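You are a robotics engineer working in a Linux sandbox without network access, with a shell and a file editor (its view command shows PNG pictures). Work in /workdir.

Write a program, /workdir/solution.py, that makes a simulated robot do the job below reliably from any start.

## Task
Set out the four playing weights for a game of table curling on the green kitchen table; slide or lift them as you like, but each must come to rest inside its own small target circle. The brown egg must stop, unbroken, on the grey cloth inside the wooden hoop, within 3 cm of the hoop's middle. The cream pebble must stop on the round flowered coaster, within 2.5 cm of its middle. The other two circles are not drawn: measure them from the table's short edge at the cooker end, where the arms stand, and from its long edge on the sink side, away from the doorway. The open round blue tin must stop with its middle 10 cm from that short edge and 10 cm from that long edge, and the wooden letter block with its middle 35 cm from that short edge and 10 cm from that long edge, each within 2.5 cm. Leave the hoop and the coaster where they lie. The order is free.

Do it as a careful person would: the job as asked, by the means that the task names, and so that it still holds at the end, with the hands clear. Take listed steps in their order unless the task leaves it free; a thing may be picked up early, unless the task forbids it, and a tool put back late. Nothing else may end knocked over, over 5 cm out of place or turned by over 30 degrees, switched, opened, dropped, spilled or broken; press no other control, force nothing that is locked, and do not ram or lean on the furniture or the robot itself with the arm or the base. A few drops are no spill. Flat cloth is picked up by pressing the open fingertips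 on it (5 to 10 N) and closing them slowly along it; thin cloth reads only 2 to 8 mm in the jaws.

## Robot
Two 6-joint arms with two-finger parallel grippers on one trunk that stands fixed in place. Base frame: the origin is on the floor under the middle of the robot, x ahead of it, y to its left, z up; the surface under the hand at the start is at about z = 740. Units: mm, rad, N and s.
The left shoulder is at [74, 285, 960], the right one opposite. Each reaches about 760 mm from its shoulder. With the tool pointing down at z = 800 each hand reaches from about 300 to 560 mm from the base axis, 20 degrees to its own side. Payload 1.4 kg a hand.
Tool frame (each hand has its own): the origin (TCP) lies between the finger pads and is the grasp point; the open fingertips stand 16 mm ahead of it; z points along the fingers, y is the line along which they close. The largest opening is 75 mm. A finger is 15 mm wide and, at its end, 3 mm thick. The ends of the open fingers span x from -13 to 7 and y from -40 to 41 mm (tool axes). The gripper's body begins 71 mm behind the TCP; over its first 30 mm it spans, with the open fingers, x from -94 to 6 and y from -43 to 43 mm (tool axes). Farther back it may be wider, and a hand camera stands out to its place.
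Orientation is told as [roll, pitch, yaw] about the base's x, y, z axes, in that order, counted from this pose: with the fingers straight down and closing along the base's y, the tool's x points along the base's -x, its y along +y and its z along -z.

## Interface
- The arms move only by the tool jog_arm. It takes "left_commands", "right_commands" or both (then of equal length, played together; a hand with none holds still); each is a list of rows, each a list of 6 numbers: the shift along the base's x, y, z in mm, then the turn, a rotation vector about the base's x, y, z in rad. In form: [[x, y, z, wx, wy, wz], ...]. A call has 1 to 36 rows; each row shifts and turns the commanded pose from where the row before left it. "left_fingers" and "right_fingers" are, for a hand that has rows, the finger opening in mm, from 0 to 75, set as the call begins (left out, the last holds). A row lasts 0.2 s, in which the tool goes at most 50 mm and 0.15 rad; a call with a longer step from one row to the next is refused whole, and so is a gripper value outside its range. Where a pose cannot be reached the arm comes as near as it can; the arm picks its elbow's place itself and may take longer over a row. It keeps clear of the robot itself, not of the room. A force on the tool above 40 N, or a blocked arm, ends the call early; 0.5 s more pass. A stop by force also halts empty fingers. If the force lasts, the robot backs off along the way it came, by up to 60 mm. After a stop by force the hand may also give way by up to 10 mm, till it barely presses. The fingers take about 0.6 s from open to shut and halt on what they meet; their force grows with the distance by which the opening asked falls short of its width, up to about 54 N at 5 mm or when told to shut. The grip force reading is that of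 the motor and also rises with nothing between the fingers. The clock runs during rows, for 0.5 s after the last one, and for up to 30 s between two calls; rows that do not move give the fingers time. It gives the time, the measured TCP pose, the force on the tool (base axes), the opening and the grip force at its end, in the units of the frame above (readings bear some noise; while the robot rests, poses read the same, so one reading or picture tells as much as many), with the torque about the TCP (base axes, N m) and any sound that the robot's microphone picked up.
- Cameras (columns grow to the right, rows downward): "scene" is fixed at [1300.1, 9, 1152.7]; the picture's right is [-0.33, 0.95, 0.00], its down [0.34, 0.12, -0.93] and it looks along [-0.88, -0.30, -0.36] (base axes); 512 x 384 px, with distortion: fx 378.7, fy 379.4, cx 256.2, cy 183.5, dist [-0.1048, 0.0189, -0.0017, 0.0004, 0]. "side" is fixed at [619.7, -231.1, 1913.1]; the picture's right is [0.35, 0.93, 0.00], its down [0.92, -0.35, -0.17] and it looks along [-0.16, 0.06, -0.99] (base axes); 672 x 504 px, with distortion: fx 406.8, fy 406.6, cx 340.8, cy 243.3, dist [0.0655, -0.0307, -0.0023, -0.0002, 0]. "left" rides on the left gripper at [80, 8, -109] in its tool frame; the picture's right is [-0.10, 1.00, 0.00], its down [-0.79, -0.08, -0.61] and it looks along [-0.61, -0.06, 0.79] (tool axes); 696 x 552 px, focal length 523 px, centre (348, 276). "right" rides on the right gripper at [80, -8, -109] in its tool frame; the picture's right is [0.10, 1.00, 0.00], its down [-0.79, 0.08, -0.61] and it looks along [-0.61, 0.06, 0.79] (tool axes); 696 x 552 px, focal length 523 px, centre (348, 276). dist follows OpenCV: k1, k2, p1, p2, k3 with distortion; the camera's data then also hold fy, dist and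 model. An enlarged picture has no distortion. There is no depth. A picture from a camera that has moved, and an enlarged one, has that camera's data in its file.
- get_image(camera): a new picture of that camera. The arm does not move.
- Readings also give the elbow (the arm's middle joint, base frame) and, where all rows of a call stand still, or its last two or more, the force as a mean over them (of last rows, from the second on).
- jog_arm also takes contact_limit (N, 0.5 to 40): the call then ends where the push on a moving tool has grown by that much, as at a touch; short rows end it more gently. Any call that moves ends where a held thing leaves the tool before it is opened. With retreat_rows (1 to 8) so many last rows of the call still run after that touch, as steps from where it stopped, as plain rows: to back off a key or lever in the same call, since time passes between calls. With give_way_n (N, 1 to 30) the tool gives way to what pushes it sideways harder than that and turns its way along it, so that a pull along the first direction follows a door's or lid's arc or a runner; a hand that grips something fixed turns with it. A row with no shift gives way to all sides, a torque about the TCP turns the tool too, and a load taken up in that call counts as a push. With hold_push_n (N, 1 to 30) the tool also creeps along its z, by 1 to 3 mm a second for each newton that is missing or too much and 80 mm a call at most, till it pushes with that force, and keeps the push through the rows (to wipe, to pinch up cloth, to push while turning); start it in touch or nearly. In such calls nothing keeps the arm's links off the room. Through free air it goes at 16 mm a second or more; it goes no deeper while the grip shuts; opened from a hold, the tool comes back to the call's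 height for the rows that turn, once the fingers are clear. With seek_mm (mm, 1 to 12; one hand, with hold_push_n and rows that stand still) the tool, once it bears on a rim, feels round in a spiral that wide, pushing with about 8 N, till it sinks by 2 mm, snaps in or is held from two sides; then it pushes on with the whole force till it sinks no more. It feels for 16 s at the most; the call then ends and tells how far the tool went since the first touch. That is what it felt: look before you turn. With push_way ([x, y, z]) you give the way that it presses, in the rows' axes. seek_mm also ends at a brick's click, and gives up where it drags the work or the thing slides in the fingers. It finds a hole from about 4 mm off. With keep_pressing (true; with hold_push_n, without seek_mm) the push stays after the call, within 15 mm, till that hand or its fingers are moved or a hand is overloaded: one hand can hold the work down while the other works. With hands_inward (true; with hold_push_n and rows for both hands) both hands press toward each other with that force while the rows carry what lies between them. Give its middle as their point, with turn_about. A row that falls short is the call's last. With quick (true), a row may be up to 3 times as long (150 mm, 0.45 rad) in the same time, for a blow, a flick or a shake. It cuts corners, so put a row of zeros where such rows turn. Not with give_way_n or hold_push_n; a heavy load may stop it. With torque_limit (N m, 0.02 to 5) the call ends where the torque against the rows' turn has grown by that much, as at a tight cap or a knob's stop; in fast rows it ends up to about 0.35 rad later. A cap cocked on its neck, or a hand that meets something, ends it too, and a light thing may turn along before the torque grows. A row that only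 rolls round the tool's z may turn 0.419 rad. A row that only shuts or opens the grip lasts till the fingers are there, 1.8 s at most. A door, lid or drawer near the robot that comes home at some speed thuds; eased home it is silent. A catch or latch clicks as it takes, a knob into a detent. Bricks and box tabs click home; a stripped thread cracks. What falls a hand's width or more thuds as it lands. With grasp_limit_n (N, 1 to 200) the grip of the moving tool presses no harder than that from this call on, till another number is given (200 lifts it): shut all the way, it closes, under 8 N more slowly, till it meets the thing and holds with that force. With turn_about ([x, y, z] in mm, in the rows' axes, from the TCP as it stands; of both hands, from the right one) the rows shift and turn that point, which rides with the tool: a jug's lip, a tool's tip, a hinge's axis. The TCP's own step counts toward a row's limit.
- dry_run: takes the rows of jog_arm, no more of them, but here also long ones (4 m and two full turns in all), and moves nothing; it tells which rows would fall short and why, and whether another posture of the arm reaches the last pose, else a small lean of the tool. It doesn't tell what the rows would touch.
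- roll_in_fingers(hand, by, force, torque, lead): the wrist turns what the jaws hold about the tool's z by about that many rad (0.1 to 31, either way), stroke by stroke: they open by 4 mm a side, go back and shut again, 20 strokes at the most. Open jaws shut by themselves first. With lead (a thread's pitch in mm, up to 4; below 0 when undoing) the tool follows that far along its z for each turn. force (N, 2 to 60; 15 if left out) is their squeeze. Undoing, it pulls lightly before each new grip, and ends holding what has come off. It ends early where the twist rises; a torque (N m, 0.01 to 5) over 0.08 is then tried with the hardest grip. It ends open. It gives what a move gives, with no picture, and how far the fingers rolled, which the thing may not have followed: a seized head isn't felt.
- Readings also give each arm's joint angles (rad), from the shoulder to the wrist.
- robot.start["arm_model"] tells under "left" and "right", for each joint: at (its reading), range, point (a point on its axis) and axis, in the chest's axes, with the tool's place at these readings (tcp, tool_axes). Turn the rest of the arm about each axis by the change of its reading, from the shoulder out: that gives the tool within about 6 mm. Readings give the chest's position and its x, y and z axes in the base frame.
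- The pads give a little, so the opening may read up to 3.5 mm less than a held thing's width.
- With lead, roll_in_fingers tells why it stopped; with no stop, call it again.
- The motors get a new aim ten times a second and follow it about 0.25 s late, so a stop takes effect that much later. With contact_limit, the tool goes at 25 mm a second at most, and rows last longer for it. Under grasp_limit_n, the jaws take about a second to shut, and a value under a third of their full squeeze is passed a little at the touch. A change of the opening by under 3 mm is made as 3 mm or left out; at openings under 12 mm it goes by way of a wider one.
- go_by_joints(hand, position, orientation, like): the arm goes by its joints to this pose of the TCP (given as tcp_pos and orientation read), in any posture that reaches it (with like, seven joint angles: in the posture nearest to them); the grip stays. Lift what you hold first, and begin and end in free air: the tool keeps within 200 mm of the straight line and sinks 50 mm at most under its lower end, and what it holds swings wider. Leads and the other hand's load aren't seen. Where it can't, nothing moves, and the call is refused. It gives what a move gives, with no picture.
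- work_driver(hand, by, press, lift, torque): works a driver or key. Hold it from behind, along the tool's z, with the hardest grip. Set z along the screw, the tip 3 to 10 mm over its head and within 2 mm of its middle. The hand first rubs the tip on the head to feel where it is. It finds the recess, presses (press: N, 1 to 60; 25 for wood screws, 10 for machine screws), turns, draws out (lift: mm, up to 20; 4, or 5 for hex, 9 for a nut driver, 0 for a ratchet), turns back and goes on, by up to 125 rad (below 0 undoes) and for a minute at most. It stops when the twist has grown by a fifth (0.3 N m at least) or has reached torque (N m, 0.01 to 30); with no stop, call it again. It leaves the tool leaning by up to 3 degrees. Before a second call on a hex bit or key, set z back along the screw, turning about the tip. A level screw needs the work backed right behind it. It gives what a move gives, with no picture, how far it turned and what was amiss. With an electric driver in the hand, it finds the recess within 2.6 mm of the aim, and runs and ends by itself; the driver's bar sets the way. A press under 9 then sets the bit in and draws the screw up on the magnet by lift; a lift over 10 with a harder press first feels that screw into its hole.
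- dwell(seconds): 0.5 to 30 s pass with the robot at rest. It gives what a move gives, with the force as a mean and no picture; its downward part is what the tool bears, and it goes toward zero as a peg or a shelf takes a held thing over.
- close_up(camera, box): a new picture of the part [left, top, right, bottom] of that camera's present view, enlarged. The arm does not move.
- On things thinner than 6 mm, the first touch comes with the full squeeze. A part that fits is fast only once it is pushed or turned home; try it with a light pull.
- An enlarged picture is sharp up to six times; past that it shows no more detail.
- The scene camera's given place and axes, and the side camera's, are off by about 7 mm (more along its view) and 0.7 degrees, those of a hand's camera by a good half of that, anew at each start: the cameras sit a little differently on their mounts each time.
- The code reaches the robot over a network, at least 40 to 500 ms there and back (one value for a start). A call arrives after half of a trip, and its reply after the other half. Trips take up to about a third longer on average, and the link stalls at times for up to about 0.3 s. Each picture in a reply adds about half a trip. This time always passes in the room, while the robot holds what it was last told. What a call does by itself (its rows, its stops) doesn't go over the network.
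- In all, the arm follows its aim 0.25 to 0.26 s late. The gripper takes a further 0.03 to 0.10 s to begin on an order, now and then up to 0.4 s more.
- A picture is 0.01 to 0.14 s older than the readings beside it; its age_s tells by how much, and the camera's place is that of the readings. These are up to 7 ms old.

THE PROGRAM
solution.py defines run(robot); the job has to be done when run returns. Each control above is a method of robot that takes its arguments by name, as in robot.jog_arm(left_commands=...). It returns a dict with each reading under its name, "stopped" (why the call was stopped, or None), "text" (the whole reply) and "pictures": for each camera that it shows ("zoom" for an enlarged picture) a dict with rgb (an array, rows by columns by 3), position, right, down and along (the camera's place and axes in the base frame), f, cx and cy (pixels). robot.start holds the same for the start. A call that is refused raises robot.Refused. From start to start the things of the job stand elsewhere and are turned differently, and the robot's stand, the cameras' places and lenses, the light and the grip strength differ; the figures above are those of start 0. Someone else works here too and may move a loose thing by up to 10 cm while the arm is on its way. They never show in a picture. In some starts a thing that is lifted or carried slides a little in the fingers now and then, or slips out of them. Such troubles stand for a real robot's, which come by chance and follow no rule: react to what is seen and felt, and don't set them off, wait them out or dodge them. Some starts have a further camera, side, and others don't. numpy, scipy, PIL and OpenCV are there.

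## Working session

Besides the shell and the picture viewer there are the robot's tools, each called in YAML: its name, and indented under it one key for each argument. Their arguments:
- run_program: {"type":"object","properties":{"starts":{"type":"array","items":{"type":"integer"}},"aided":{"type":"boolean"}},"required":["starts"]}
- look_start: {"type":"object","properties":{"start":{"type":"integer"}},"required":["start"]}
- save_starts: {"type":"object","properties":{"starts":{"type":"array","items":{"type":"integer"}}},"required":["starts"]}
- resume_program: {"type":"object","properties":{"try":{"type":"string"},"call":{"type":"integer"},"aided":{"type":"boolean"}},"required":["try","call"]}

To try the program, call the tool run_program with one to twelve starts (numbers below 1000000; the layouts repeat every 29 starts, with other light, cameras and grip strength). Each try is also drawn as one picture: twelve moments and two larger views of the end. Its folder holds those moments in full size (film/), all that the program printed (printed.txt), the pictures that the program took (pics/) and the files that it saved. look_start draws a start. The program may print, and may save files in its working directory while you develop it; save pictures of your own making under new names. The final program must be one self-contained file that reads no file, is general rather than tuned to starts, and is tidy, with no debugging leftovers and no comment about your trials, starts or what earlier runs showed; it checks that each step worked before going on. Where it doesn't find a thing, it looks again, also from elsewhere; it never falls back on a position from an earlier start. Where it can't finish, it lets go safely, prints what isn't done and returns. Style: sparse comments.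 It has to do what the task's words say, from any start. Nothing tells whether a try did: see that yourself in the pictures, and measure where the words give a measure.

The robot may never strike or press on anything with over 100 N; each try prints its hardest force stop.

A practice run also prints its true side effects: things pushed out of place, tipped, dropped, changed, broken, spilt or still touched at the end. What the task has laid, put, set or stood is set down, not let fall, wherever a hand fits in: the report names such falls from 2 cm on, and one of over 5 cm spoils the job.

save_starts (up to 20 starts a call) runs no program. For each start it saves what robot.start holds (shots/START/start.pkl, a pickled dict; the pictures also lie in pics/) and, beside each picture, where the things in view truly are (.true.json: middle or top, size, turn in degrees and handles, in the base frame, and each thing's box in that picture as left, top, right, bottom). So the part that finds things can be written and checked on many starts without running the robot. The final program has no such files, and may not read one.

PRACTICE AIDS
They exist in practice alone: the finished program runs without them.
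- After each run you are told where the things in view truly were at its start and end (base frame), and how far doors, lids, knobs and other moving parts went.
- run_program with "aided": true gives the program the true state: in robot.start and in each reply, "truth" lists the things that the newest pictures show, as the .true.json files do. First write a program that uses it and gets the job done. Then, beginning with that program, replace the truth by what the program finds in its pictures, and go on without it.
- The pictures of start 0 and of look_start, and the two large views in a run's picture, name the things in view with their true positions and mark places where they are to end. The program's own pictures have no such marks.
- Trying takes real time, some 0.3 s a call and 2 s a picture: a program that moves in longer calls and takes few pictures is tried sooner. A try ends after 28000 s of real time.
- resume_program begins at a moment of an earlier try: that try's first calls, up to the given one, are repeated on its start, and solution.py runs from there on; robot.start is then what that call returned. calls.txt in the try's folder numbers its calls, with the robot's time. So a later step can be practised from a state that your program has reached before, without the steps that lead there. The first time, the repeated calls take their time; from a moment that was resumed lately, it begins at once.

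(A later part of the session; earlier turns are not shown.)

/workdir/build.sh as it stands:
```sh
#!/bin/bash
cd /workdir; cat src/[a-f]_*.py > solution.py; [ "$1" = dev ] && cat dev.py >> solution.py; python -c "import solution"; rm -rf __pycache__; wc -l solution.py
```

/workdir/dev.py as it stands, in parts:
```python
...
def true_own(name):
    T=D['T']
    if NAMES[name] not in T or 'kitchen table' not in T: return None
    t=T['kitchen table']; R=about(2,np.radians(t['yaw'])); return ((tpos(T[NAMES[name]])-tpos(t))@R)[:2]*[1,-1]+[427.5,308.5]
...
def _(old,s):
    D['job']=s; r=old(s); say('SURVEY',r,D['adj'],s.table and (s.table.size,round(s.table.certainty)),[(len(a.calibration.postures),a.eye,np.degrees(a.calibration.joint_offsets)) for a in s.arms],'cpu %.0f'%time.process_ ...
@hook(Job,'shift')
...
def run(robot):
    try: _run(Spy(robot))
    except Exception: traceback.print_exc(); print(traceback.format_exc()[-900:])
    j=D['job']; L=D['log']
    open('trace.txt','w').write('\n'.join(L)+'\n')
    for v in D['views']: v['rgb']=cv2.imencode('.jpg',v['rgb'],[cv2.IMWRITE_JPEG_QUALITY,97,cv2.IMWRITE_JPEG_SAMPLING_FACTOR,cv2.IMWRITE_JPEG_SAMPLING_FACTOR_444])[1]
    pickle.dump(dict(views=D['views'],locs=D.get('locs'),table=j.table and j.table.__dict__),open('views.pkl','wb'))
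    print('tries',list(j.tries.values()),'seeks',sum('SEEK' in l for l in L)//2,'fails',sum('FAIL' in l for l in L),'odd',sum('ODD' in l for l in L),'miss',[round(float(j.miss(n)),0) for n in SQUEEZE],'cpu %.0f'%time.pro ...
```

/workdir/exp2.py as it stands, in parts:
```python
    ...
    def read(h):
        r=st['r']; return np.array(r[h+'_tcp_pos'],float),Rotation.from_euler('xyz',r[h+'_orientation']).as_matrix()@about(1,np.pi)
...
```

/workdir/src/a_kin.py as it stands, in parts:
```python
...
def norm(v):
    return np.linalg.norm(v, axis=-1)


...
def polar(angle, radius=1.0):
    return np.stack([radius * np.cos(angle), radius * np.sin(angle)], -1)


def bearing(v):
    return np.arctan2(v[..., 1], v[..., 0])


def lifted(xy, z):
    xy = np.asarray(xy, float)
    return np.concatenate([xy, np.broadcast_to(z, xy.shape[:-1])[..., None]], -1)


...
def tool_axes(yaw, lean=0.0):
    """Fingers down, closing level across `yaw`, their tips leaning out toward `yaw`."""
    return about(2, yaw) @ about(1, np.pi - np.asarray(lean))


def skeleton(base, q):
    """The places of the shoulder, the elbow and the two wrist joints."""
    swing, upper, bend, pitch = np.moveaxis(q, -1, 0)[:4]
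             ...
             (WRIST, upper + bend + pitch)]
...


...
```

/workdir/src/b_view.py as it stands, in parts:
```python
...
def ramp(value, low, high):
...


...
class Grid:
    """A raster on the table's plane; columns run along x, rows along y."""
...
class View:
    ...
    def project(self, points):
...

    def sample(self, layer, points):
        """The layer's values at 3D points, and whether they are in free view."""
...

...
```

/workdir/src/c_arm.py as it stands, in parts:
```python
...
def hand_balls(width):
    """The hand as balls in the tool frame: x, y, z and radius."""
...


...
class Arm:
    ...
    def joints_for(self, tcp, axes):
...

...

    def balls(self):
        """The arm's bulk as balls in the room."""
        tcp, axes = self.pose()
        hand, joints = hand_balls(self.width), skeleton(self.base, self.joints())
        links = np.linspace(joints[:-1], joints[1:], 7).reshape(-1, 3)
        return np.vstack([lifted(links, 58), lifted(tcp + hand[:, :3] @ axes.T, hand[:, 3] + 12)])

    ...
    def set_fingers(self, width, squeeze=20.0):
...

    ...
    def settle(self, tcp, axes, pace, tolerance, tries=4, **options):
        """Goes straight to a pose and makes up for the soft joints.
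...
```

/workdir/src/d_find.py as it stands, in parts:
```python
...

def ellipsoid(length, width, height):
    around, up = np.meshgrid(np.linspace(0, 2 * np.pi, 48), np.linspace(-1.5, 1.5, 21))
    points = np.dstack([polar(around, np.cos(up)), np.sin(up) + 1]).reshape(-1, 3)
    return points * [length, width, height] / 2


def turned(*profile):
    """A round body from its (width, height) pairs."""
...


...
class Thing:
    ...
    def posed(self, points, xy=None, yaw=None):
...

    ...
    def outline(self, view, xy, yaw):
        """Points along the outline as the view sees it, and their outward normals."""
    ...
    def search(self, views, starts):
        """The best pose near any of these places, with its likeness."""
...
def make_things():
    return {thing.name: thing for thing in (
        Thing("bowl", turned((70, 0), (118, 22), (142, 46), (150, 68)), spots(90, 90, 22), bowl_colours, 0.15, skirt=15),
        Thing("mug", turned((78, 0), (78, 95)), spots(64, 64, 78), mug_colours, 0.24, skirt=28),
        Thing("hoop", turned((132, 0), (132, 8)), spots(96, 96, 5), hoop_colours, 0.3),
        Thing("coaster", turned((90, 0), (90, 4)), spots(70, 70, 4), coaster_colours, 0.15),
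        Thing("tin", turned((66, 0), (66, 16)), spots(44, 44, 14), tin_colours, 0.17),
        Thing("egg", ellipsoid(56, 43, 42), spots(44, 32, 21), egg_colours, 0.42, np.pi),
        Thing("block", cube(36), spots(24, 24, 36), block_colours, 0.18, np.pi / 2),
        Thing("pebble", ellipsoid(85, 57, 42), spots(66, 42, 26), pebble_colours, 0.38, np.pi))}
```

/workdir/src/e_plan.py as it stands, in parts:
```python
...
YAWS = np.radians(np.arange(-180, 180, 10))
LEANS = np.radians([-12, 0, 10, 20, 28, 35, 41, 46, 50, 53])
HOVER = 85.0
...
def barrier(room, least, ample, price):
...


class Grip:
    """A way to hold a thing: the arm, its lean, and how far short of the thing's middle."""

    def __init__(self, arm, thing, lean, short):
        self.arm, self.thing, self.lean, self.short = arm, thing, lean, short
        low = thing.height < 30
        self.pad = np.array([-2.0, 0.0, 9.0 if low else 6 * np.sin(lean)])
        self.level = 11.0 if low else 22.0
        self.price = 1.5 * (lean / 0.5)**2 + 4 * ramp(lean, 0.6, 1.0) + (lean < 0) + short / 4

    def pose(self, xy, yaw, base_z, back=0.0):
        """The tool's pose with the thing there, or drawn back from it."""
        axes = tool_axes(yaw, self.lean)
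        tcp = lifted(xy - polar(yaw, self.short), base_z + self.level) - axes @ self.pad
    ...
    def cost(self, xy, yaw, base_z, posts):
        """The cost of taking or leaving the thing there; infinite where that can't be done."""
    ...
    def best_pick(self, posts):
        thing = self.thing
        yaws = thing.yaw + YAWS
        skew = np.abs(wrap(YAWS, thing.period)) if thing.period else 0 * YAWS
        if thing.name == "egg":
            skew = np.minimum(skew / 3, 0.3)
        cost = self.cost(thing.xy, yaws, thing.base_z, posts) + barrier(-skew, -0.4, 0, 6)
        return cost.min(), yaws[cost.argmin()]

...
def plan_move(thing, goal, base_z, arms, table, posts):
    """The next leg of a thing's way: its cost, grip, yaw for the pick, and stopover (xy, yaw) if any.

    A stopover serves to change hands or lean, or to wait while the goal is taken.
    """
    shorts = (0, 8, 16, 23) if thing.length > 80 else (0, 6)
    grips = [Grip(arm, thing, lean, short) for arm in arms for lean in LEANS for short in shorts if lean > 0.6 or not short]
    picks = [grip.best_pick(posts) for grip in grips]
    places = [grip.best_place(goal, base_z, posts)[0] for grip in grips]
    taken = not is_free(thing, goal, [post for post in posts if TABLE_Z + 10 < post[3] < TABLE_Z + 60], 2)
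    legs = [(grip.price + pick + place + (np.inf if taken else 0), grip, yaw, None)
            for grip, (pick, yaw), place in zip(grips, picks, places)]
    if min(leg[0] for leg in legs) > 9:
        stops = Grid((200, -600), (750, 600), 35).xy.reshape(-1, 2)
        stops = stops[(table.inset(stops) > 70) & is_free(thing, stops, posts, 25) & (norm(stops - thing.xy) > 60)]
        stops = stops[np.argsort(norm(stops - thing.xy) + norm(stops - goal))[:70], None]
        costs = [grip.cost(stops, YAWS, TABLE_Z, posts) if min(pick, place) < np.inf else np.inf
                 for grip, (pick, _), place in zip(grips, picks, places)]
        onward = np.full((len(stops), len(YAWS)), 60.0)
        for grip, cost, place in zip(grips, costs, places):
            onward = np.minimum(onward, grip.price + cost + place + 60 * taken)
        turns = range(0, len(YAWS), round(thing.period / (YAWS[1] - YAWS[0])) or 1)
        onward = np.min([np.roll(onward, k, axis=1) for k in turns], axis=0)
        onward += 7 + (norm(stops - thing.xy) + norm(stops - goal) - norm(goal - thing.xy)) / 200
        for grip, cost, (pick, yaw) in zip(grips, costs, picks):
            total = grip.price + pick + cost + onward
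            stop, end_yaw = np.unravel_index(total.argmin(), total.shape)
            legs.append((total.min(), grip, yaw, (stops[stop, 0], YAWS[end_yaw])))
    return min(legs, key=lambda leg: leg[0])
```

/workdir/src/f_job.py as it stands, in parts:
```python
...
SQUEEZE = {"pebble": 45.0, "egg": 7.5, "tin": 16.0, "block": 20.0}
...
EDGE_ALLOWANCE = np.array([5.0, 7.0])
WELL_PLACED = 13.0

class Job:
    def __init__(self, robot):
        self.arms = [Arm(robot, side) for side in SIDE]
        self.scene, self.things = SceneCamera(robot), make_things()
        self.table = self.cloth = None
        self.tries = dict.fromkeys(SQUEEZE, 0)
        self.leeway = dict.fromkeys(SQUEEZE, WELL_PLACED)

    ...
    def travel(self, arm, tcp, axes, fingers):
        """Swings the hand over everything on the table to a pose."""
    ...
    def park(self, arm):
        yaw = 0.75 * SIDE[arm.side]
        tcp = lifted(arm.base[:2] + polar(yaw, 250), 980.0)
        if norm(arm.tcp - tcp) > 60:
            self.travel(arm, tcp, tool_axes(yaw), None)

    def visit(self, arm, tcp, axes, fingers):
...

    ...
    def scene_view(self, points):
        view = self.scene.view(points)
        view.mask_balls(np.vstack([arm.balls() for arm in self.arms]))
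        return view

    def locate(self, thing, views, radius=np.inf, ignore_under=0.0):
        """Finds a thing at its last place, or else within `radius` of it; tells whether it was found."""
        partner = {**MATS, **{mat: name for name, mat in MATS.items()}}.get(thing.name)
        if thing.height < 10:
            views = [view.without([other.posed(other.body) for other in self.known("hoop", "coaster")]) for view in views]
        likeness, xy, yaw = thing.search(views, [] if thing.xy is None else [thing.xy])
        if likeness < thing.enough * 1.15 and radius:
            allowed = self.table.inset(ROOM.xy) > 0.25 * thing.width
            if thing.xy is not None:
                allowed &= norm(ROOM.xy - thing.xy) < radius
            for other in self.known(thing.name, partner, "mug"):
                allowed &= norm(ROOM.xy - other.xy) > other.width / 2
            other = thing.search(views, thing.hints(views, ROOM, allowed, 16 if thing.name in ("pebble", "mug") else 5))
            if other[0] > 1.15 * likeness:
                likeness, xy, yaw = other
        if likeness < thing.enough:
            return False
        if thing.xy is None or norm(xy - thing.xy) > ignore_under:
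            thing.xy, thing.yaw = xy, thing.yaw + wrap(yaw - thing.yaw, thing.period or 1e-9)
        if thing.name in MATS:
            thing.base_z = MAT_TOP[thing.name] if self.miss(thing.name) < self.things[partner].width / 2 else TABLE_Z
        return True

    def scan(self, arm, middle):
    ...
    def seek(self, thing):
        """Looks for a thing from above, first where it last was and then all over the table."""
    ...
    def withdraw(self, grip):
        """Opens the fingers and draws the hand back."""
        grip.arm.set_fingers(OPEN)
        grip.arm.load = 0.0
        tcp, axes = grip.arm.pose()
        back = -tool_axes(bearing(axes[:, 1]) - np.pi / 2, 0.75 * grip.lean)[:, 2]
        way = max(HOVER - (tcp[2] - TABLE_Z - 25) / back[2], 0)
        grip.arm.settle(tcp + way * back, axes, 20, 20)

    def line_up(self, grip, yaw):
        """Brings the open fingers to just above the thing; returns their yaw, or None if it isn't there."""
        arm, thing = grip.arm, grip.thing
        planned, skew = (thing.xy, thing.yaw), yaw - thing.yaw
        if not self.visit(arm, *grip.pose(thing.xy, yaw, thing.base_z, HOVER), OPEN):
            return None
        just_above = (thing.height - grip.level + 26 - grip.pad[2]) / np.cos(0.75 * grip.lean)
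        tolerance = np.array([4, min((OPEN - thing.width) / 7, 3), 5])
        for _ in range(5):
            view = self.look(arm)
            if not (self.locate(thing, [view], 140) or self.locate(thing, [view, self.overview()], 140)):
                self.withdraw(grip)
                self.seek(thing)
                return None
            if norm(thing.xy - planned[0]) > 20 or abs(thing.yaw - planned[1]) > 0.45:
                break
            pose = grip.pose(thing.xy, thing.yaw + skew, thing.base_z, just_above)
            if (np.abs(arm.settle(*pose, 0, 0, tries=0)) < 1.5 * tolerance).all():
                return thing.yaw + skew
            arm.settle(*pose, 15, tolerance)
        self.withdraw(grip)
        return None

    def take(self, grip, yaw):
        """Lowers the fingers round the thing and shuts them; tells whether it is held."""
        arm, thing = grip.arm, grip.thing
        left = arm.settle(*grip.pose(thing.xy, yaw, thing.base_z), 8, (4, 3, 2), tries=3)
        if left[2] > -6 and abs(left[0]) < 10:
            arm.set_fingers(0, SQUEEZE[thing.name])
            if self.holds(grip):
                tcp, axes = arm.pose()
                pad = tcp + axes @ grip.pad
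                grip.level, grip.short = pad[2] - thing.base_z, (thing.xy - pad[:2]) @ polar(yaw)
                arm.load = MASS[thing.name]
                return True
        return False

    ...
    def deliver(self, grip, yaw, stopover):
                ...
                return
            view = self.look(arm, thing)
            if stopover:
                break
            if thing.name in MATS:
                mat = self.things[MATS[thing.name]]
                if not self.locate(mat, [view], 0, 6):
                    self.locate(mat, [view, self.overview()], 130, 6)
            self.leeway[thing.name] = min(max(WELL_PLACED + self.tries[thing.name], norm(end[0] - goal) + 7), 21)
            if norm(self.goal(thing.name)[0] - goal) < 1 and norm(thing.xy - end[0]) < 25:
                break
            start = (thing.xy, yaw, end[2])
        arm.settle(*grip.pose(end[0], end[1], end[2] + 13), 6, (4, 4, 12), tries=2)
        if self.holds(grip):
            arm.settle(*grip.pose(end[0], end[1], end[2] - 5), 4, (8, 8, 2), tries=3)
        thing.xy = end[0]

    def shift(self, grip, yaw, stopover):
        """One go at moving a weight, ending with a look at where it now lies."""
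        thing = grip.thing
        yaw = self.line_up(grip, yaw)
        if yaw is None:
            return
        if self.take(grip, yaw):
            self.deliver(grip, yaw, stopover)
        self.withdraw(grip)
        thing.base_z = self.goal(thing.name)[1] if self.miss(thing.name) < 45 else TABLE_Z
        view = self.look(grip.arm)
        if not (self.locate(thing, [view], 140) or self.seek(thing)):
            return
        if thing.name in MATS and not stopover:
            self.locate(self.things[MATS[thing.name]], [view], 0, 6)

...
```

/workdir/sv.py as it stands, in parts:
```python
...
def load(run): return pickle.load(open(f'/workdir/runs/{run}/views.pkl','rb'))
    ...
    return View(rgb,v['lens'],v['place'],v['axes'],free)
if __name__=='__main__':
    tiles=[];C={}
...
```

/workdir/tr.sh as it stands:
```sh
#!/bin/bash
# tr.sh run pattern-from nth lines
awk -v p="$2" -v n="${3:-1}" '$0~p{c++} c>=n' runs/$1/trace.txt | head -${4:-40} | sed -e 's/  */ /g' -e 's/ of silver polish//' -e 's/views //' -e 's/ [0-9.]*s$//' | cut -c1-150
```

```bash
cd /workdir && cat > t14.py <<'E'
"""single-view fits of a thing from its true place, for model variants"""
import sys; from sv import *
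np.set_printoptions(precision=2,suppress=True,linewidth=170)
def cases(name,pat='01[01]_*'):
    for r in sorted(glob.glob(f'runs/{pat}/views.pkl')):
        run=r.split('/')[1]; d=load(run); tb=d['table']; seen=set()
        if not d['locs']: continue
        first=[l for l in d['locs'][:8] if l[7] is not None and l[6] and l[0] in('hoop','coaster','tin','block')]
        bias=np.median([l[3]-(tb['corner']+l[7]@tb['axes']) for l in first],0)
        for n,ids,b,xy,yaw,bz,ok,tr in d['locs']:
            if n!=name or tr is None or len(ids)>5: continue
            t=tb['corner']+tr@tb['axes']+bias
            for i in ids:
                key=(tuple(np.round(d['views'][i]['place']/15)),tuple(np.round(t/15)))
                if key in seen: continue
                seen.add(key); yield f'{run}:{i}',mk(d['views'][i]),t,yaw,bz
def report(C,th,verbose=False):
    R=[]
    for tag,v,t,yaw,bz in C:
        v.cache.clear(); th.base_z=bz
        pts,_=th.outline(v,t,yaw)
        if v.sample(v.free,pts[None])[1].mean()<0.7: continue
        s,xy,y=th.search([v],[t]); sight=lifted(t,bz+th.height/2)-v.place; a=polar(bearing(sight)); el=np.degrees(np.arcsin(-sight[2]/norm(sight)))
        R.append((el,norm(sight),s,(xy-t)@a,(xy-t)@[-a[1],a[0]]))
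        if verbose: print(tag,np.array(R[-1]))
    R=np.array(R)
    for nm,m in (('low',(R[:,0]<27)&(R[:,1]<500)),('mid',(R[:,0]>=27)&(R[:,0]<45)&(R[:,1]<500)),('top',(R[:,0]>=45)&(R[:,1]<500)),('scene',R[:,1]>=500)):
        if m.any(): print(f'   {nm:5s} n{m.sum():3d} like min {R[m,2].min():.2f} med {np.median(R[m,2]):.2f} along {R[m,3].mean():5.1f}±{R[m,3].std():4.1f} lat {R[m,4].mean():5.1f}±{R[m,4].std():4.1f}')
if __name__=='__main__':
    C=list(cases('pebble'))
    for size in ((85,57,42),(88,59,43),(90,60,43),(90,62,44)):
        th=make_things()['pebble']; th.body=ellipsoid(*size); print(size); report(C,th)
    # montage with the true pose drawn
    th.body=ellipsoid(90,60,43); tiles=[]
    for tag,v,t,yaw,bz in C:
        th.base_z=bz; p=v.project(th.posed(th.body,t,yaw)); c=p.mean(0); h=np.ptp(p,axis=0).max()*0.75
        if h<60 or h>400 or not v.sample(v.free,lifted(t,760)[None,None])[1].all(): continue
        A=np.array([[125/h,0,125-c[0]*125/h],[0,125/h,125-c[1]*125/h]]); im=cv2.warpAffine(v.rgb,A,(250,250))
        for q in cv2.convexHull(p.astype(np.float32))[::3,0]: cv2.circle(im,tuple((A@[*q,1]).astype(int).tolist()),1,(255,0,255),-1)
        tiles.append(im)
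    tiles=tiles[::max(1,len(tiles)//18)][:18]; tiles+=[0*tiles[0]]*(18-len(tiles))
    cv2.imwrite('/tmp/a.png',np.vstack([np.hstack(tiles[k:k+6]) for k in (0,6,12)])[...,::-1])
E
python t14.py
```

```text
(85, 57, 42)
   low   n 23 like min 0.44 med 0.45 along   4.4± 5.5 lat  -0.3± 1.8
   mid   n 17 like min 0.32 med 0.42 along  -0.4± 1.6 lat   0.3± 1.0
   top   n  2 like min 0.44 med 0.44 along  -1.8± 0.3 lat   0.7± 0.0
   scene n  7 like min 0.18 med 0.42 along  -2.3± 6.4 lat  -0.9± 1.2
(88, 59, 43)
   low   n 23 like min 0.37 med 0.46 along   0.4± 5.2 lat  -0.3± 1.7
   mid   n 17 like min 0.30 med 0.40 along  -2.1± 1.8 lat  -0.1± 1.2
   top   n  2 like min 0.45 med 0.45 along  -4.1± 0.3 lat   1.6± 0.0
   scene n  7 like min 0.18 med 0.44 along  -4.9± 6.0 lat  -0.7± 0.7
(90, 60, 43)
   low   n 23 like min 0.35 med 0.46 along   0.7± 5.1 lat  -0.6± 1.6
   mid   n 17 like min 0.28 med 0.39 along  -2.2± 2.0 lat  -0.2± 1.2
   top   n  2 like min 0.42 med 0.43 along  -3.8± 0.3 lat   1.8± 0.0
   scene n  7 like min 0.18 med 0.42 along  -4.9± 6.5 lat   0.1± 2.1
(90, 62, 44)
   low   n 23 like min 0.32 med 0.42 along  -1.5± 5.0 lat  -1.3± 2.0
   mid   n 17 like min 0.27 med 0.34 along  -3.3± 3.4 lat   0.7± 2.1
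   top   n  2 like min 0.37 med 0.38 along  -4.1± 0.3 lat   2.2± 0.1
   scene n  7 like min 0.18 med 0.41 along  -6.6± 6.2 lat  -0.3± 2.1
```

View /tmp/a.png

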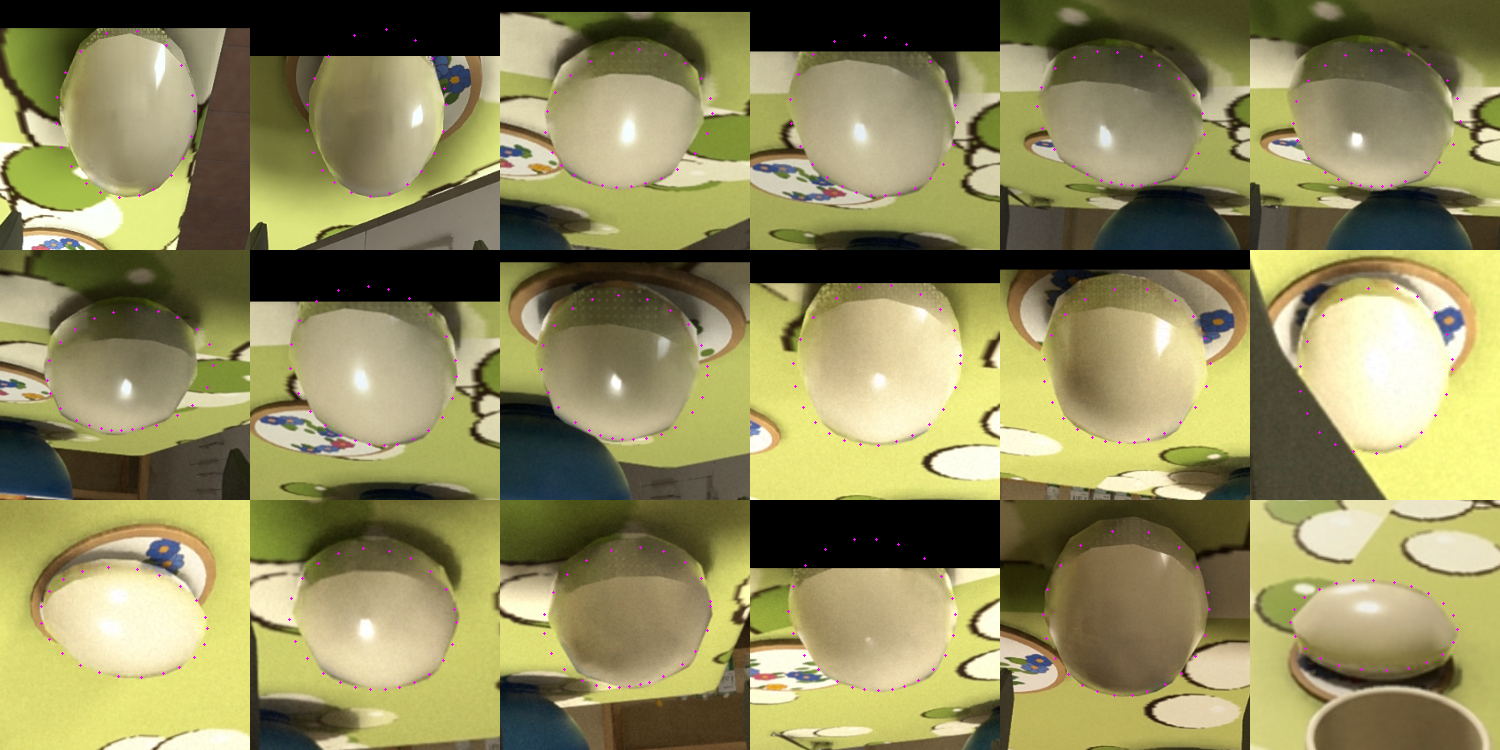

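```bash
cd /workdir && cat > t15.py <<'E'
from t14 import *
C=list(cases('pebble'))
for size,cut in (((88,59,43),5),((88,59,43),10),((88,59,43),16),((88,59,42),10),((90,60,43),10)):
    th=make_things()['pebble']; b=ellipsoid(*size[:2],size[2]+cut); b[:,2]=np.maximum(b[:,2]-cut,0); th.body=b; print(size,cut); report(C,th)
for n in ('egg','tin','block','hoop','coaster'):
    print(n); C=list(cases(n)); th=make_things()[n]; report(C,th)
    if n=='tin': th.body=turned((66,0),(68,15),(67,16)); report(C,th)
E
python t15.py
```

```text
(88, 59, 43) 5
   low   n 22 like min 0.41 med 0.49 along   2.9± 2.9 lat  -0.2± 1.6
   mid   n 17 like min 0.31 med 0.41 along  -0.1± 1.7 lat  -0.0± 1.0
   top   n  2 like min 0.45 med 0.45 along  -2.6± 0.3 lat   1.6± 0.0
   scene n  7 like min 0.17 med 0.42 along  -1.9± 7.0 lat  -0.9± 1.0
(88, 59, 43) 10
   low   n 21 like min 0.43 med 0.49 along   7.5± 3.7 lat  -0.2± 1.7
   mid   n 17 like min 0.33 med 0.42 along   1.8± 1.8 lat  -0.0± 0.9
   top   n  2 like min 0.44 med 0.44 along  -1.2± 0.3 lat   1.7± 0.0
   scene n  7 like min 0.17 med 0.41 along   1.5± 7.9 lat  -0.9± 0.9
(88, 59, 43) 16
   low   n 20 like min 0.41 med 0.47 along  11.6± 4.3 lat  -0.2± 1.7
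   mid   n 16 like min 0.35 med 0.43 along   4.3± 2.1 lat  -0.1± 1.2
   top   n  2 like min 0.43 med 0.43 along   0.6± 0.4 lat   1.7± 0.0
   scene n  7 like min 0.17 med 0.35 along   4.1± 9.4 lat  -1.3± 1.8
(88, 59, 42) 10
   low   n 21 like min 0.41 med 0.50 along   8.8± 3.2 lat  -0.1± 1.7
   mid   n 17 like min 0.33 med 0.43 along   3.1± 2.0 lat   0.1± 1.0
   top   n  2 like min 0.44 med 0.44 along  -0.8± 0.3 lat   1.6± 0.0
   scene n  7 like min 0.17 med 0.42 along   2.3± 7.9 lat  -0.6± 0.5
(90, 60, 43) 10
   low   n 21 like min 0.40 med 0.49 along   7.8± 4.0 lat  -0.3± 1.6
   mid   n 16 like min 0.33 med 0.42 along   1.6± 2.0 lat  -0.3± 1.1
   top   n  2 like min 0.43 med 0.43 along  -1.0± 0.3 lat   1.9± 0.0
   scene n  7 like min 0.18 med 0.38 along   1.6± 8.1 lat  -0.7± 0.7
egg
   low   n  9 like min 0.53 med 0.58 along  -4.1± 1.2 lat   0.3± 0.6
   top   n 25 like min 0.51 med 0.61 along  -0.8± 3.0 lat   0.5± 2.1
   scene n  8 like min 0.48 med 0.56 along  -0.5± 4.5 lat  -1.3± 2.5
tin
   mid   n  1 like min 0.49 med 0.49 along   0.7± 0.0 lat   2.6± 0.0
   top   n 33 like min 0.40 med 0.62 along   0.6± 1.1 lat   0.2± 1.9
   scene n  8 like min 0.18 med 0.30 along  10.5± 0.6 lat  -0.5± 1.6
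   mid   n  1 like min 0.48 med 0.48 along   0.4± 0.0 lat   2.2± 0.0
   top   n 33 like min 0.39 med 0.59 along   0.2± 1.3 lat   0.2± 1.9
   scene n  7 like min 0.18 med 0.29 along  10.7± 0.6 lat  -0.5± 1.5
block
   mid   n  8 like min 0.48 med 0.54 along  -0.2± 1.6 lat   1.3± 1.2
   top   n 14 like min 0.41 med 0.53 along  -0.1± 1.4 lat   0.2± 1.1
   scene n 12 like min 0.36 med 0.41 along   4.0± 2.3 lat  -0.6± 0.7
hoop
   low   n  1 like min 0.47 med 0.47 along  -2.1± 0.0 lat  -3.3± 0.0
   top   n  5 like min 0.28 med 0.38 along  -2.8± 2.1 lat   0.4± 2.2
   scene n  4 like min 0.54 med 0.59 along   0.2± 2.1 lat   0.9± 1.2
coaster
   low   n  4 like min 0.01 med 0.49 along   2.3± 2.0 lat  -1.6± 2.2
   scene n  6 like min 0.18 med 0.33 along   2.2± 2.1 lat  -0.3± 1.0
```

```bash
cd /workdir && cat > ed.py <<'E'
def edit(path,*pairs):
    s=open(path).read()
    for a,b in zip(pairs[::2],pairs[1::2]):
        assert s.count(a)==1,(s.count(a),a)
        s=s.replace(a,b)
    open(path,'w').write(s)
E
python - <<'E'
from ed import edit
edit('src/d_find.py',
'''def ellipsoid(length, width, height):
''','''def ellipsoid(length, width, height, cut):
    """An ellipsoid with so much cut off its underside."""
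''',
'''    return points * [length, width, height] / 2
''','''    return np.maximum(points * [length, width, height + cut] / 2 - cut * UP, [-np.inf, -np.inf, 0])
''',
'ellipsoid(56, 43, 42)','ellipsoid(56, 43, 42, 2)','ellipsoid(85, 57, 42)','ellipsoid(87, 58, 43, 4)')
edit('src/e_plan.py',
'46, 50, 53])','46, 50, 53, 56])',
'''    """A way to hold a thing: the arm, its lean, and how far short of the thing's middle."""
''','''    """A way to hold a thing: the arm, its lean, and how far short of the thing's middle.

    Where the thing barely fits between the fingers, they come down beside it and slide onto it.
    """
''',
'''9.0 if low else 6 * np.sin(lean)])
        self.level = 11.0 if low else 22.0
''','''9.0 if low else 5.0])
        self.level = 11.0 if low else 22.0 + 5 * ramp(lean, 0.88, 0.98)
        self.slide = 30.0 if thing.width > OPEN - 12 else 0.0
''',
'''        cost = self.cost(thing.xy, yaws, thing.base_z, posts) + barrier(-skew, -0.4, 0, 6)
''','''        cost = np.max([self.cost(thing.xy - polar(yaws, short), yaws, thing.base_z, posts) for short in {0, self.slide}], 0)
        cost += barrier(-skew, -0.4, 0, 6)
''',
'(0, 8, 16, 23) if','(0, 8, 16, 23, 29) if')
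edit('src/c_arm.py',
'''    def balls(self):
        """The arm's bulk as balls in the room."""
        tcp, axes = self.pose()
        hand, joints = hand_balls(self.width), skeleton(self.base, self.joints())
''','''    def balls(self, tcp, axes):
        """The arm's bulk at a pose, as balls in the room."""
        hand, joints = hand_balls(self.width), skeleton(self.base, self.joints_for(tcp, axes))
''')
edit('src/f_job.py',
'WELL_PLACED = 13.0','WELL_PLACED = {"pebble": 14.0, "egg": 19.0, "tin": 11.0, "block": 11.0}',
'dict.fromkeys(SQUEEZE, WELL_PLACED)','dict(WELL_PLACED)',
'min(max(WELL_PLACED + self.tries[thing.name], norm(end[0] - goal) + 7), 21)','WELL_PLACED[thing.name] + min(self.tries[thing.name] + norm(end[0] - goal) / 2, 7)',
'''        yaw = 0.75 * SIDE[arm.side]
        tcp = lifted(arm.base[:2] + polar(yaw, 250), 980.0)
        if norm(arm.tcp - tcp) > 60:
            self.travel(arm, tcp, tool_axes(yaw), None)
''','''        """Folds the arm away, out of the scene camera's sight lines."""
        targets = lifted(Grid((300, -300), (700, 300), 100).xy.reshape(-1, 2), TABLE_Z)
        sights = np.linspace(self.scene.place, targets, 40)[..., None, :]
        options = []
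        for yaw in np.array([0.75, 1.15, 1.55]) * SIDE[arm.side]:
            pose = lifted(arm.base[:2] + polar(yaw, 250), 980.0), tool_axes(yaw)
            balls = arm.balls(*pose)
            options.append(((norm(sights - balls[:, :3]) < balls[:, 3]).any((0, 2)).mean() + abs(yaw) / 5, pose))
        tcp, axes = min(options, key=lambda option: option[0])[1]
        if norm(arm.tcp - tcp) > 60:
            self.travel(arm, tcp, axes, None)
''',
'arm.balls() for arm','arm.balls(*arm.pose()) for arm',
'''        likeness, xy, yaw = thing.search(views, [] if thing.xy is None else [thing.xy])
''','''        likeness, xy, yaw = thing.search(views, [] if thing.xy is None else [thing.xy])
        found = likeness > thing.enough * (0.7 if likeness and norm(xy - thing.xy) < 12 else 1)
''',
'''            if other[0] > 1.15 * likeness:
                likeness, xy, yaw = other
        if likeness < thing.enough:
''','''            if other[0] > max(1.15 * likeness, thing.enough):
                found, xy, yaw = True, *other[1:]
        if not found:
''',
'''        grip.arm.set_fingers(OPEN)
''','''        grip.arm.set_fingers(min(max(grip.arm.width, grip.thing.width) + 20, OPEN))
''',
'''        """Brings the open fingers to just above the thing; returns their yaw, or None if it isn't there."""
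        arm, thing = grip.arm, grip.thing
        planned, skew = (thing.xy, thing.yaw), yaw - thing.yaw
        if not self.visit(arm, *grip.pose(thing.xy, yaw, thing.base_z, HOVER), OPEN):
            return None
''','''        """Brings the open fingers to just above the thing; tells whether it still lies as planned."""
        arm, thing = grip.arm, grip.thing
        planned_xy, planned_yaw, slide = thing.xy, thing.yaw, polar(yaw, grip.slide)
        if not self.visit(arm, *grip.pose(thing.xy - slide, yaw, thing.base_z, HOVER), OPEN):
            return False
''',
'''                self.seek(thing)
                return None
            if norm(thing.xy - planned[0]) > 20 or abs(thing.yaw - planned[1]) > 0.45:
                break
            pose = grip.pose(thing.xy, thing.yaw + skew, thing.base_z, just_above)
''','''                self.seek(thing)
                return False
            if norm(thing.xy - planned_xy) > 20 or (abs(thing.yaw - planned_yaw) > 0.45 and thing.name != "egg"):
                break
            pose = grip.pose(thing.xy - slide, yaw, thing.base_z, just_above)
''',
'''                return thing.yaw + skew
''','''                return True
''',
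'''        self.withdraw(grip)
        return None
''','''        self.withdraw(grip)
        return False
''',
'''        left = arm.settle(*grip.pose(thing.xy, yaw, thing.base_z), 8, (4, 3, 2), tries=3)
''','''        if grip.slide:
            arm.settle(*grip.pose(thing.xy - polar(yaw, grip.slide), yaw, thing.base_z), 8, (6, 2, 3), tries=3)
        left = arm.settle(*grip.pose(thing.xy, yaw, thing.base_z), 8, (4, 3, 2), tries=3)
''',
'''        yaw = self.line_up(grip, yaw)
        if yaw is None:
''','''        if not self.line_up(grip, yaw):
''',
'end[2] - 5), 4','end[2] - 4), 4')
edit('dev.py','np.degrees(a.calibration.joint_offsets))','np.degrees(a.calibration.joint_offsets),a.calibration.map_shift)',
"""    print('tries',""","""    G=dict(pebble=true_own('coaster'),egg=true_own('hoop'),tin=np.array([95,93]),block=np.array([345,93]))
    print('TRUE',[None if true_own(n) is None or G[n] is None else round(float(norm(true_own(n)-G[n]))) for n in SQUEEZE],end=' ')
    print('tries',""")
E
./build.sh dev
```

```text
1419 solution.py
```

run_program:
  starts: [5,13,2,18,8,21,28,22]
  aided: true

```text
start 5: the program ran to its end; ended at 304 s after 182 calls; force stops 1, the hardest at 43 N; side effects: none; picture: runs/016_start5/film.png
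truly, at the start (base frame, mm): egg middle [343.0, 26.0, 761.0], turned 27.0 degrees; darning hoop middle [315.0, -155.0, 744.0], turned -85.0 degrees; pebble middle [737.0, 68.0, 761.0], turned 0.0 degrees; cork coaster middle [675.0, -141.0, 742.0], turned 26.0 degrees; tin of silver polish middle [444.0, 61.0, 748.0], turned -81.0 degrees; kitchen table top [625.0, -200.0, 740.0], turned 0.0 degrees; alphabet block middle [564.0, -54.0, 758.0], turned 36.0 degrees
truly, at the end (base frame, mm): egg middle [321.0, -153.0, 762.0], turned 33.0 degrees; darning hoop middle [315.0, -155.0, 744.0], turned -85.0 degrees; pebble middle [779.0, 56.0, 761.0], turned -9.0 degrees; cork coaster middle [675.0, -141.0, 742.0], turned 26.0 degrees; tin of silver polish middle [298.0, 26.0, 748.0], turned -30.0 degrees; kitchen table top [625.0, -200.0, 740.0], turned 0.0 degrees; alphabet block middle [544.0, 17.0, 758.0], turned 42.0 degrees
Not done: the pebble is 223 mm off its mark.
TRUE [223, 6, 12, 2] tries [1, 1, 4, 1] seeks 0 fails 1 odd 33 miss [223.0, 3.0, 14.0, 5.0] cpu 189

start 13: the simulator could not run this start; take another

start 2: the simulator could not run this start; take another

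start 18: the simulator could not run this start; take another

start 8: the simulator could not run this start; take another

start 21: the simulator could not run this start; take another

start 28: the program ran to its end; ended at 643 s after 362 calls; force stops 0; side effects: darning hoop was pushed out of place; picture: runs/016_start28/film.png
truly, at the start (base frame, mm): egg middle [236.0, 143.0, 761.0], turned 20.0 degrees; darning hoop middle [398.0, -156.0, 744.0], turned -143.0 degrees; pebble middle [664.0, 163.0, 761.0], turned 0.0 degrees; cork coaster middle [708.0, -18.0, 742.0], turned 71.0 degrees; tin of silver polish middle [294.0, 57.0, 748.0], turned 69.0 degrees; kitchen table top [625.0, -100.0, 740.0], turned 0.0 degrees; alphabet block middle [490.0, 16.0, 758.0], turned 48.0 degrees
truly, at the end (base frame, mm): egg middle [354.0, -349.0, 760.0], turned -58.0 degrees; darning hoop middle [337.0, -365.0, 744.0], turned -172.0 degrees; pebble middle [708.0, -16.0, 765.0], turned -35.0 degrees; cork coaster middle [710.0, -19.0, 742.0], turned 71.0 degrees; tin of silver polish middle [404.0, -295.0, 748.0], turned 50.0 degrees; kitchen table top [625.0, -100.0, 740.0], turned 0.0 degrees; alphabet block middle [541.0, 116.0, 758.0], turned 70.0 degrees
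Not done: the egg is 26 mm off its mark.
Not done: the tin is 427 mm off its mark.
TRUE [4, 23, 425, 2] tries [1, 2, 9, 1] seeks 8 fails 33 odd 0 miss [10.0, 26.0, 427.0, 2.0] cpu 219

start 22: the program ran to its end; ended at 458 s after 271 calls; force stops 0; side effects: none; picture: runs/016_start22/film.png
truly, at the start (base frame, mm): egg middle [265.0, -33.0, 761.0], turned -147.0 degrees; darning hoop middle [412.0, -255.0, 744.0], turned -89.0 degrees; pebble middle [666.0, 106.0, 761.0], turned 0.0 degrees; cork coaster middle [667.0, -104.0, 742.0], turned -135.0 degrees; tin of silver polish middle [416.0, 120.0, 748.0], turned -83.0 degrees; kitchen table top [675.0, -150.0, 740.0], turned 0.0 degrees; alphabet block middle [569.0, -171.0, 758.0], turned -2.0 degrees
truly, at the end (base frame, mm): egg middle [417.0, -254.0, 762.0], turned -168.0 degrees; darning hoop middle [412.0, -255.0, 744.0], turned -89.0 degrees; pebble middle [670.0, -102.0, 765.0], turned 26.0 degrees; cork coaster middle [667.0, -104.0, 742.0], turned -135.0 degrees; tin of silver polish middle [343.0, 69.0, 748.0], turned -40.0 degrees; kitchen table top [675.0, -150.0, 740.0], turned 0.0 degrees; alphabet block middle [592.0, 65.0, 758.0], turned 60.0 degrees
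TRUE [4, 5, 4, 1] tries [2, 1, 7, 2] seeks 1 fails 2 odd 2 miss [2.0, 4.0, 5.0, 2.0] cpu 162
```

```bash
cd /workdir; free -m; df -h /workdir | tail -1; ls runs | grep 016; ./tr.sh 016_start28 "SHIFT" 1 1500 | grep -E "SHIFT|DONE|TAKE|SEEK.*(True|False)|ODD|INSPECT|ROUTE|locate tin|TRUTH (tin|darn)" | sed -e 's/moved.*err/err/' | awk 'NR<=60'
```

```text
               total        used        free      shared  buff/cache   available
Mem:            3984         321        3616          13         266        3662
Swap:              0           0           0
/dev/vda        252G  2.9G   79G   4% /
016_start13
016_start18
016_start2
016_start21
016_start22
016_start28
016_start5
016_start8
 50.8 SHIFT pebble left lean 53 short 29 yaw 2 [672.3 163.2] -> [719.3 -15.5]
 67.6 TAKE True width 56.2 left [-0.3 -0.6 -0.5]
 67.6 locate tin OK [0.25] [17] err [-1.6 -0.5] yaw 0
 67.6 ROUTE cost 4.9 height 20 length 168
 90.2 DONE pebble miss 10.2
 90.2 SHIFT egg right lean 10 short 0 yaw 54 [242.7 143.4] -> [ 409. -160.]
 113.1 TAKE True width 46.7 left [-0.3 0.2 -0. ]
 113.1 locate tin OK [0.27] [23] err [-1.6 -0.5] yaw 0
 113.1 ROUTE cost 6.9 height 16 length 422
 136.9 DONE egg miss 9.6
 136.9 SHIFT tin left lean 0 short 0 yaw -50 [302. 57.2] -> [302.3 115.2]
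 145.7 locate tin OK [0.56] [26] err [-0.3 0.9] yaw 0
 148.5 locate tin OK [0.51] [27] err [0.1 0.7] yaw 0
 151.9 TRUTH tin [296. 57. 748.] -> [306. 46. 748.] tilt 0
 153.8 TRUTH tin [306. 46. 748.] -> [312. 40. 748.] tilt 0
 162.2 TAKE False width 73.2 left [ 2.5 -0.2 -0.7]
 163.5 TRUTH tin [314. 38. 748.] -> [319. 36. 748.] tilt 0
 165.5 locate tin OK [0.49] [28] err [-1.4 -0. ] yaw 0
 165.5 DONE tin miss 83.3
 165.5 SHIFT tin left lean 0 short 0 yaw -50 [327.2 35.7] -> [302.3 115.2]
 168.4 locate tin OK [0.59] [29] err [ 0.5 -0.1] yaw 0
 171.3 locate tin OK [0.54] [30] err [-0.4 0.8] yaw 0
 174.6 TRUTH tin [320. 36. 748.] -> [335. 21. 748.] tilt 0
 176.6 TRUTH tin [335. 21. 748.] -> [341. 17. 748.] tilt 0
 183.8 TAKE True width 71.8 left [-0.6 -0.6 0.2]
 183.8 ROUTE cost 4.4 height 16 length 84
 183.8 TRUTH tin [342. 16. 748.] -> [346. 9. 748.] tilt 0
 188.5 TRUTH tin [346. 9. 748.] -> [348. 5. 748.] tilt 0
 193.2 locate tin OK [0.12, 0.53] [32] err [0. 1.8] yaw 0
 193.2 DONE tin miss 125.3
 193.2 SHIFT tin left lean 0 short 0 yaw -50 [357.5 2.7] -> [302.3 115.2]
 195.7 locate tin OK [0.55] [33] err [0.3 1.3] yaw 0
 199.9 locate tin OK [0.47] [34] err [0.6 1. ] yaw 0
 202.1 TRUTH tin [348. 5. 748.] -> [366. -13. 748.] tilt 0
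 205.1 TRUTH tin [368. -15. 748.] -> [391. -49. 748.] tilt 0
 211.1 TAKE False width 0.0 left [-2.4 2.4 -1.5]
 215.1 locate tin OK [0.04, 0.61] [35] err [0.7 1. ] yaw 0
 215.1 DONE tin miss 192.9
 215.1 SHIFT tin left lean 10 short 0 yaw -60 [401.1 -50.5] -> [302.3 115.2]
 218.2 locate tin OK [0.63] [36] err [1.3 1.7] yaw 0
 222.2 locate tin OK [0.63] [37] err [0.3 1.5] yaw 0
 224.6 TRUTH tin [391. -49. 748.] -> [400. -62. 748.] tilt 0
 226.4 TRUTH darning hoop [ 398. -159. 744.] -> [ 397. -164. 744.] tilt 0
 226.4 TRUTH tin [400. -62. 748.] -> [402. -67. 748.] tilt 0
 228.6 TRUTH darning hoop [ 397. -164. 744.] -> [ 397. -201. 744.] tilt 0
 228.6 TRUTH tin [402. -67. 748.] -> [ 427. -109. 748.] tilt 0
 234.6 TAKE False width 0.0 left [-1.8 5.7 0.3]
 239.0 locate tin OK [0.07, 0.42] [38] err [0.3 2.7] yaw 0
 239.0 DONE tin miss 264.2
 239.0 SHIFT block left lean 10 short 0 yaw -39 [499.9 16.3] -> [552.3 114.6]
 254.5 TAKE True width 35.6 left [-0.1 -0.2 0.1]
 254.5 locate tin OK [0.22] [41] err [0.3 2.7] yaw 0
 254.5 ROUTE cost 4.6 height 16 length 111
 269.2 DONE block miss 1.9
 269.2 SHIFT egg right lean 0 short 0 yaw 45 [ 414.7 -182.5] -> [ 406.5 -204.1]
 288.5 TAKE True width 52.1 left [ 0.1 -0.2 0. ]
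 288.5 locate tin OK [0.21] [45] err [0.3 2.7] yaw 0
 288.5 ROUTE cost 4.1 height 16 length 23
 304.0 DONE egg miss 1.4
 304.0 SHIFT tin left lean 20 short 0 yaw -90 [ 436.5 -112.4] -> [302.3 115.2]
```

```bash
cd /workdir && ./tr.sh 016_start22 "SHIFT tin" 1 40 | grep -v "locate \(mug\|coaster\|hoop\|egg\|pebble\|block\)" | head -24; grep -E "SHIFT|TAKE|DONE|SEEK|ODD" runs/016_start22/trace.txt | cut -c1-170 | tail -22
```

```text
 164.1 SHIFT tin left lean 0 short 0 yaw -30 [408.7 118.5] -> [334. 64.]
 168.1 jog r 10 [-158.6 -220.7 146.3] went [-152.8 -222. 147.7] F [3.8, -4.2, 2.3] w 63.2 0.0 
 171.5 jog l 13 [ 145.5 -340.5 -137.8] went [ 141.7 -338.1 -129.8] F [-1.3, 2.5, -0.2] w 74.9 0.0 75.0
 171.5 fit True [(59, 71, 1.0), (127, 131, 1.1)] [1.2 0.7 0.2] [-0.2 -0.1 0.2]
 171.5 locate tin OK [0.59] [29] moved [-0.3 -1.6] err [0.9 1.6] yaw 0
 174.5 jog l 7 [ 2.8 -5.1 -71.4] went [ 4.4 -7.6 -71. ] F [0.4, 1.3, 1.1] w 74.9 0.0 
 175.5 jog l 1 [-1.6 2.5 -0.1] went [-1.5 1.4 -1.4] F [-1.1, 0.8, 0.8] w 74.9 0.1 
 175.5 fit True [(11, 15, 0.8), (35, 36, 0.4)] [ 0.4 -0.3 -0.4] [ 0. -0. 0.1]
 175.5 locate tin OK [0.57] [30] moved [ 0.6 -0.1] err [1.6 1.8] yaw 0
 177.6 jog l 4 [ -0. 0.9 -20.5] went [ 1.5 0. -18.3] F [-0.3, 0.6, 2.2] w 74.9 0.0 
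 177.6 TRUTH tin [416. 120. 748.] -> [431. 114. 748.] tilt 0
 179.4 jog l 5 [ 24.5 -14.4 -2. ] went [ 21.1 -11.7 -2.2] F [-6.8, 5.3, 2.1] w 74.9 0.0 
 180.4 jog l 1 [ 3.4 -2.7 0.2] went [ 3.7 -1.9 0.5] F [-6.6, 3.7, 2.3] w 74.9 0.1 
 180.4 TRUTH tin [434. 113. 748.] -> [466. 93. 748.] tilt 0
 186.3 jog l 2 [0. 0. 0.] went [ 0.5 -0.1 1.5] F [0.4, 0.1, 1.9] w 0.0 19.9 0
 186.3 TAKE False width 0.0 left [-0.8 -0.6 -1.9]
 188.0 jog l 2 [0. 0. 0.] went [ 3.6 -2.8 -1.7] F [0.7, 0.0, 0.5] w 74.5 0.2 75.0
 190.1 jog l 6 [ 0.1 0.8 89.8] went [-5. 3.8 75.6] F [1.4, 0.1, -1.9] w 74.5 0.1 
 190.1 fit True [(44, 50, 0.9), (97, 100, 0.8)] [ 1.1 0.7 -0.3] [-0.1 0.1 0. ]
 190.1 locate tin OK [0.02, 0.54] [31] moved [ 49.5 -27. ] err [1.1 1.7] yaw 0
 190.1 DONE tin miss 127.2
 190.1 SHIFT tin left lean 0 short 0 yaw -30 [458.6 89.8] -> [334. 64.]
 192.5 jog l 1 [ 23.1 -13.5 9.3] went [ 26.1 -15.5 22. ] F [-7.0, 4.5, -1.8] w 74.5 0.1 75.0
 192.5 fit True [(90, 98, 0.8), (181, 182, 0.6)] [0. 0.2 0.2] [-0.1 -0.2 0.1]
 233.8 SHIFT tin left lean 20 short 0 yaw -30 [558.9  34.9] -> [334.  64.]
 256.6   TAKE False width 0.0 left [ 0.2 -0.6  4.4]
 260.6 DONE tin miss 284.5
 260.6 SHIFT block right lean 46 short 0 yaw 0 [ 563.8 -175. ] -> [584.  64.]
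 285.2   TAKE True width 35.5 left [ 0.2 -0.7  0.3]
 306.4 DONE block miss 3.7
 306.4 SHIFT tin right lean 35 short 6 yaw 60 [612.5   6. ] -> [334.  64.]
 328.5   TAKE False width 0.0 left [ 0.5 -0.1  0.1]
 332.0 DONE tin miss 298.1
 332.0 SHIFT tin left lean 35 short 0 yaw -30 [631.5  44.8] -> [334.  64.]
 355.6   TAKE False width 0.4 left [2.6 1.3 2.4]
 359.5 DONE tin miss 350.7
 359.5 SHIFT tin right lean 50 short 0 yaw 20 [680.5   9.9] -> [334.  64.]
 382.9    ODD {'right hand out of reach, approached as far as the arm can': 'row 1 (row 1: the arm is stretched; short by 5.0 mm and 0.017 rad)'}
 384.7   TAKE True width 65.9 left [0.5 0.6 0.9]
 389.0    ODD {'right hand out of reach, approached as far as the arm can': 'row 1 (row 1: the arm is stretched; short by 6.0 mm and 0.0 rad)'}
 405.4 DONE tin miss 5.4
 410.6 SEEK block
 416.7 SEEK block True
 416.7 SHIFT block left lean 28 short 0 yaw 14 [582.4  82.4] -> [584.  64.]
 433.9   TAKE True width 35.5 left [ 0.6 -2.5  0.1]
 451.9 DONE block miss 1.5
```

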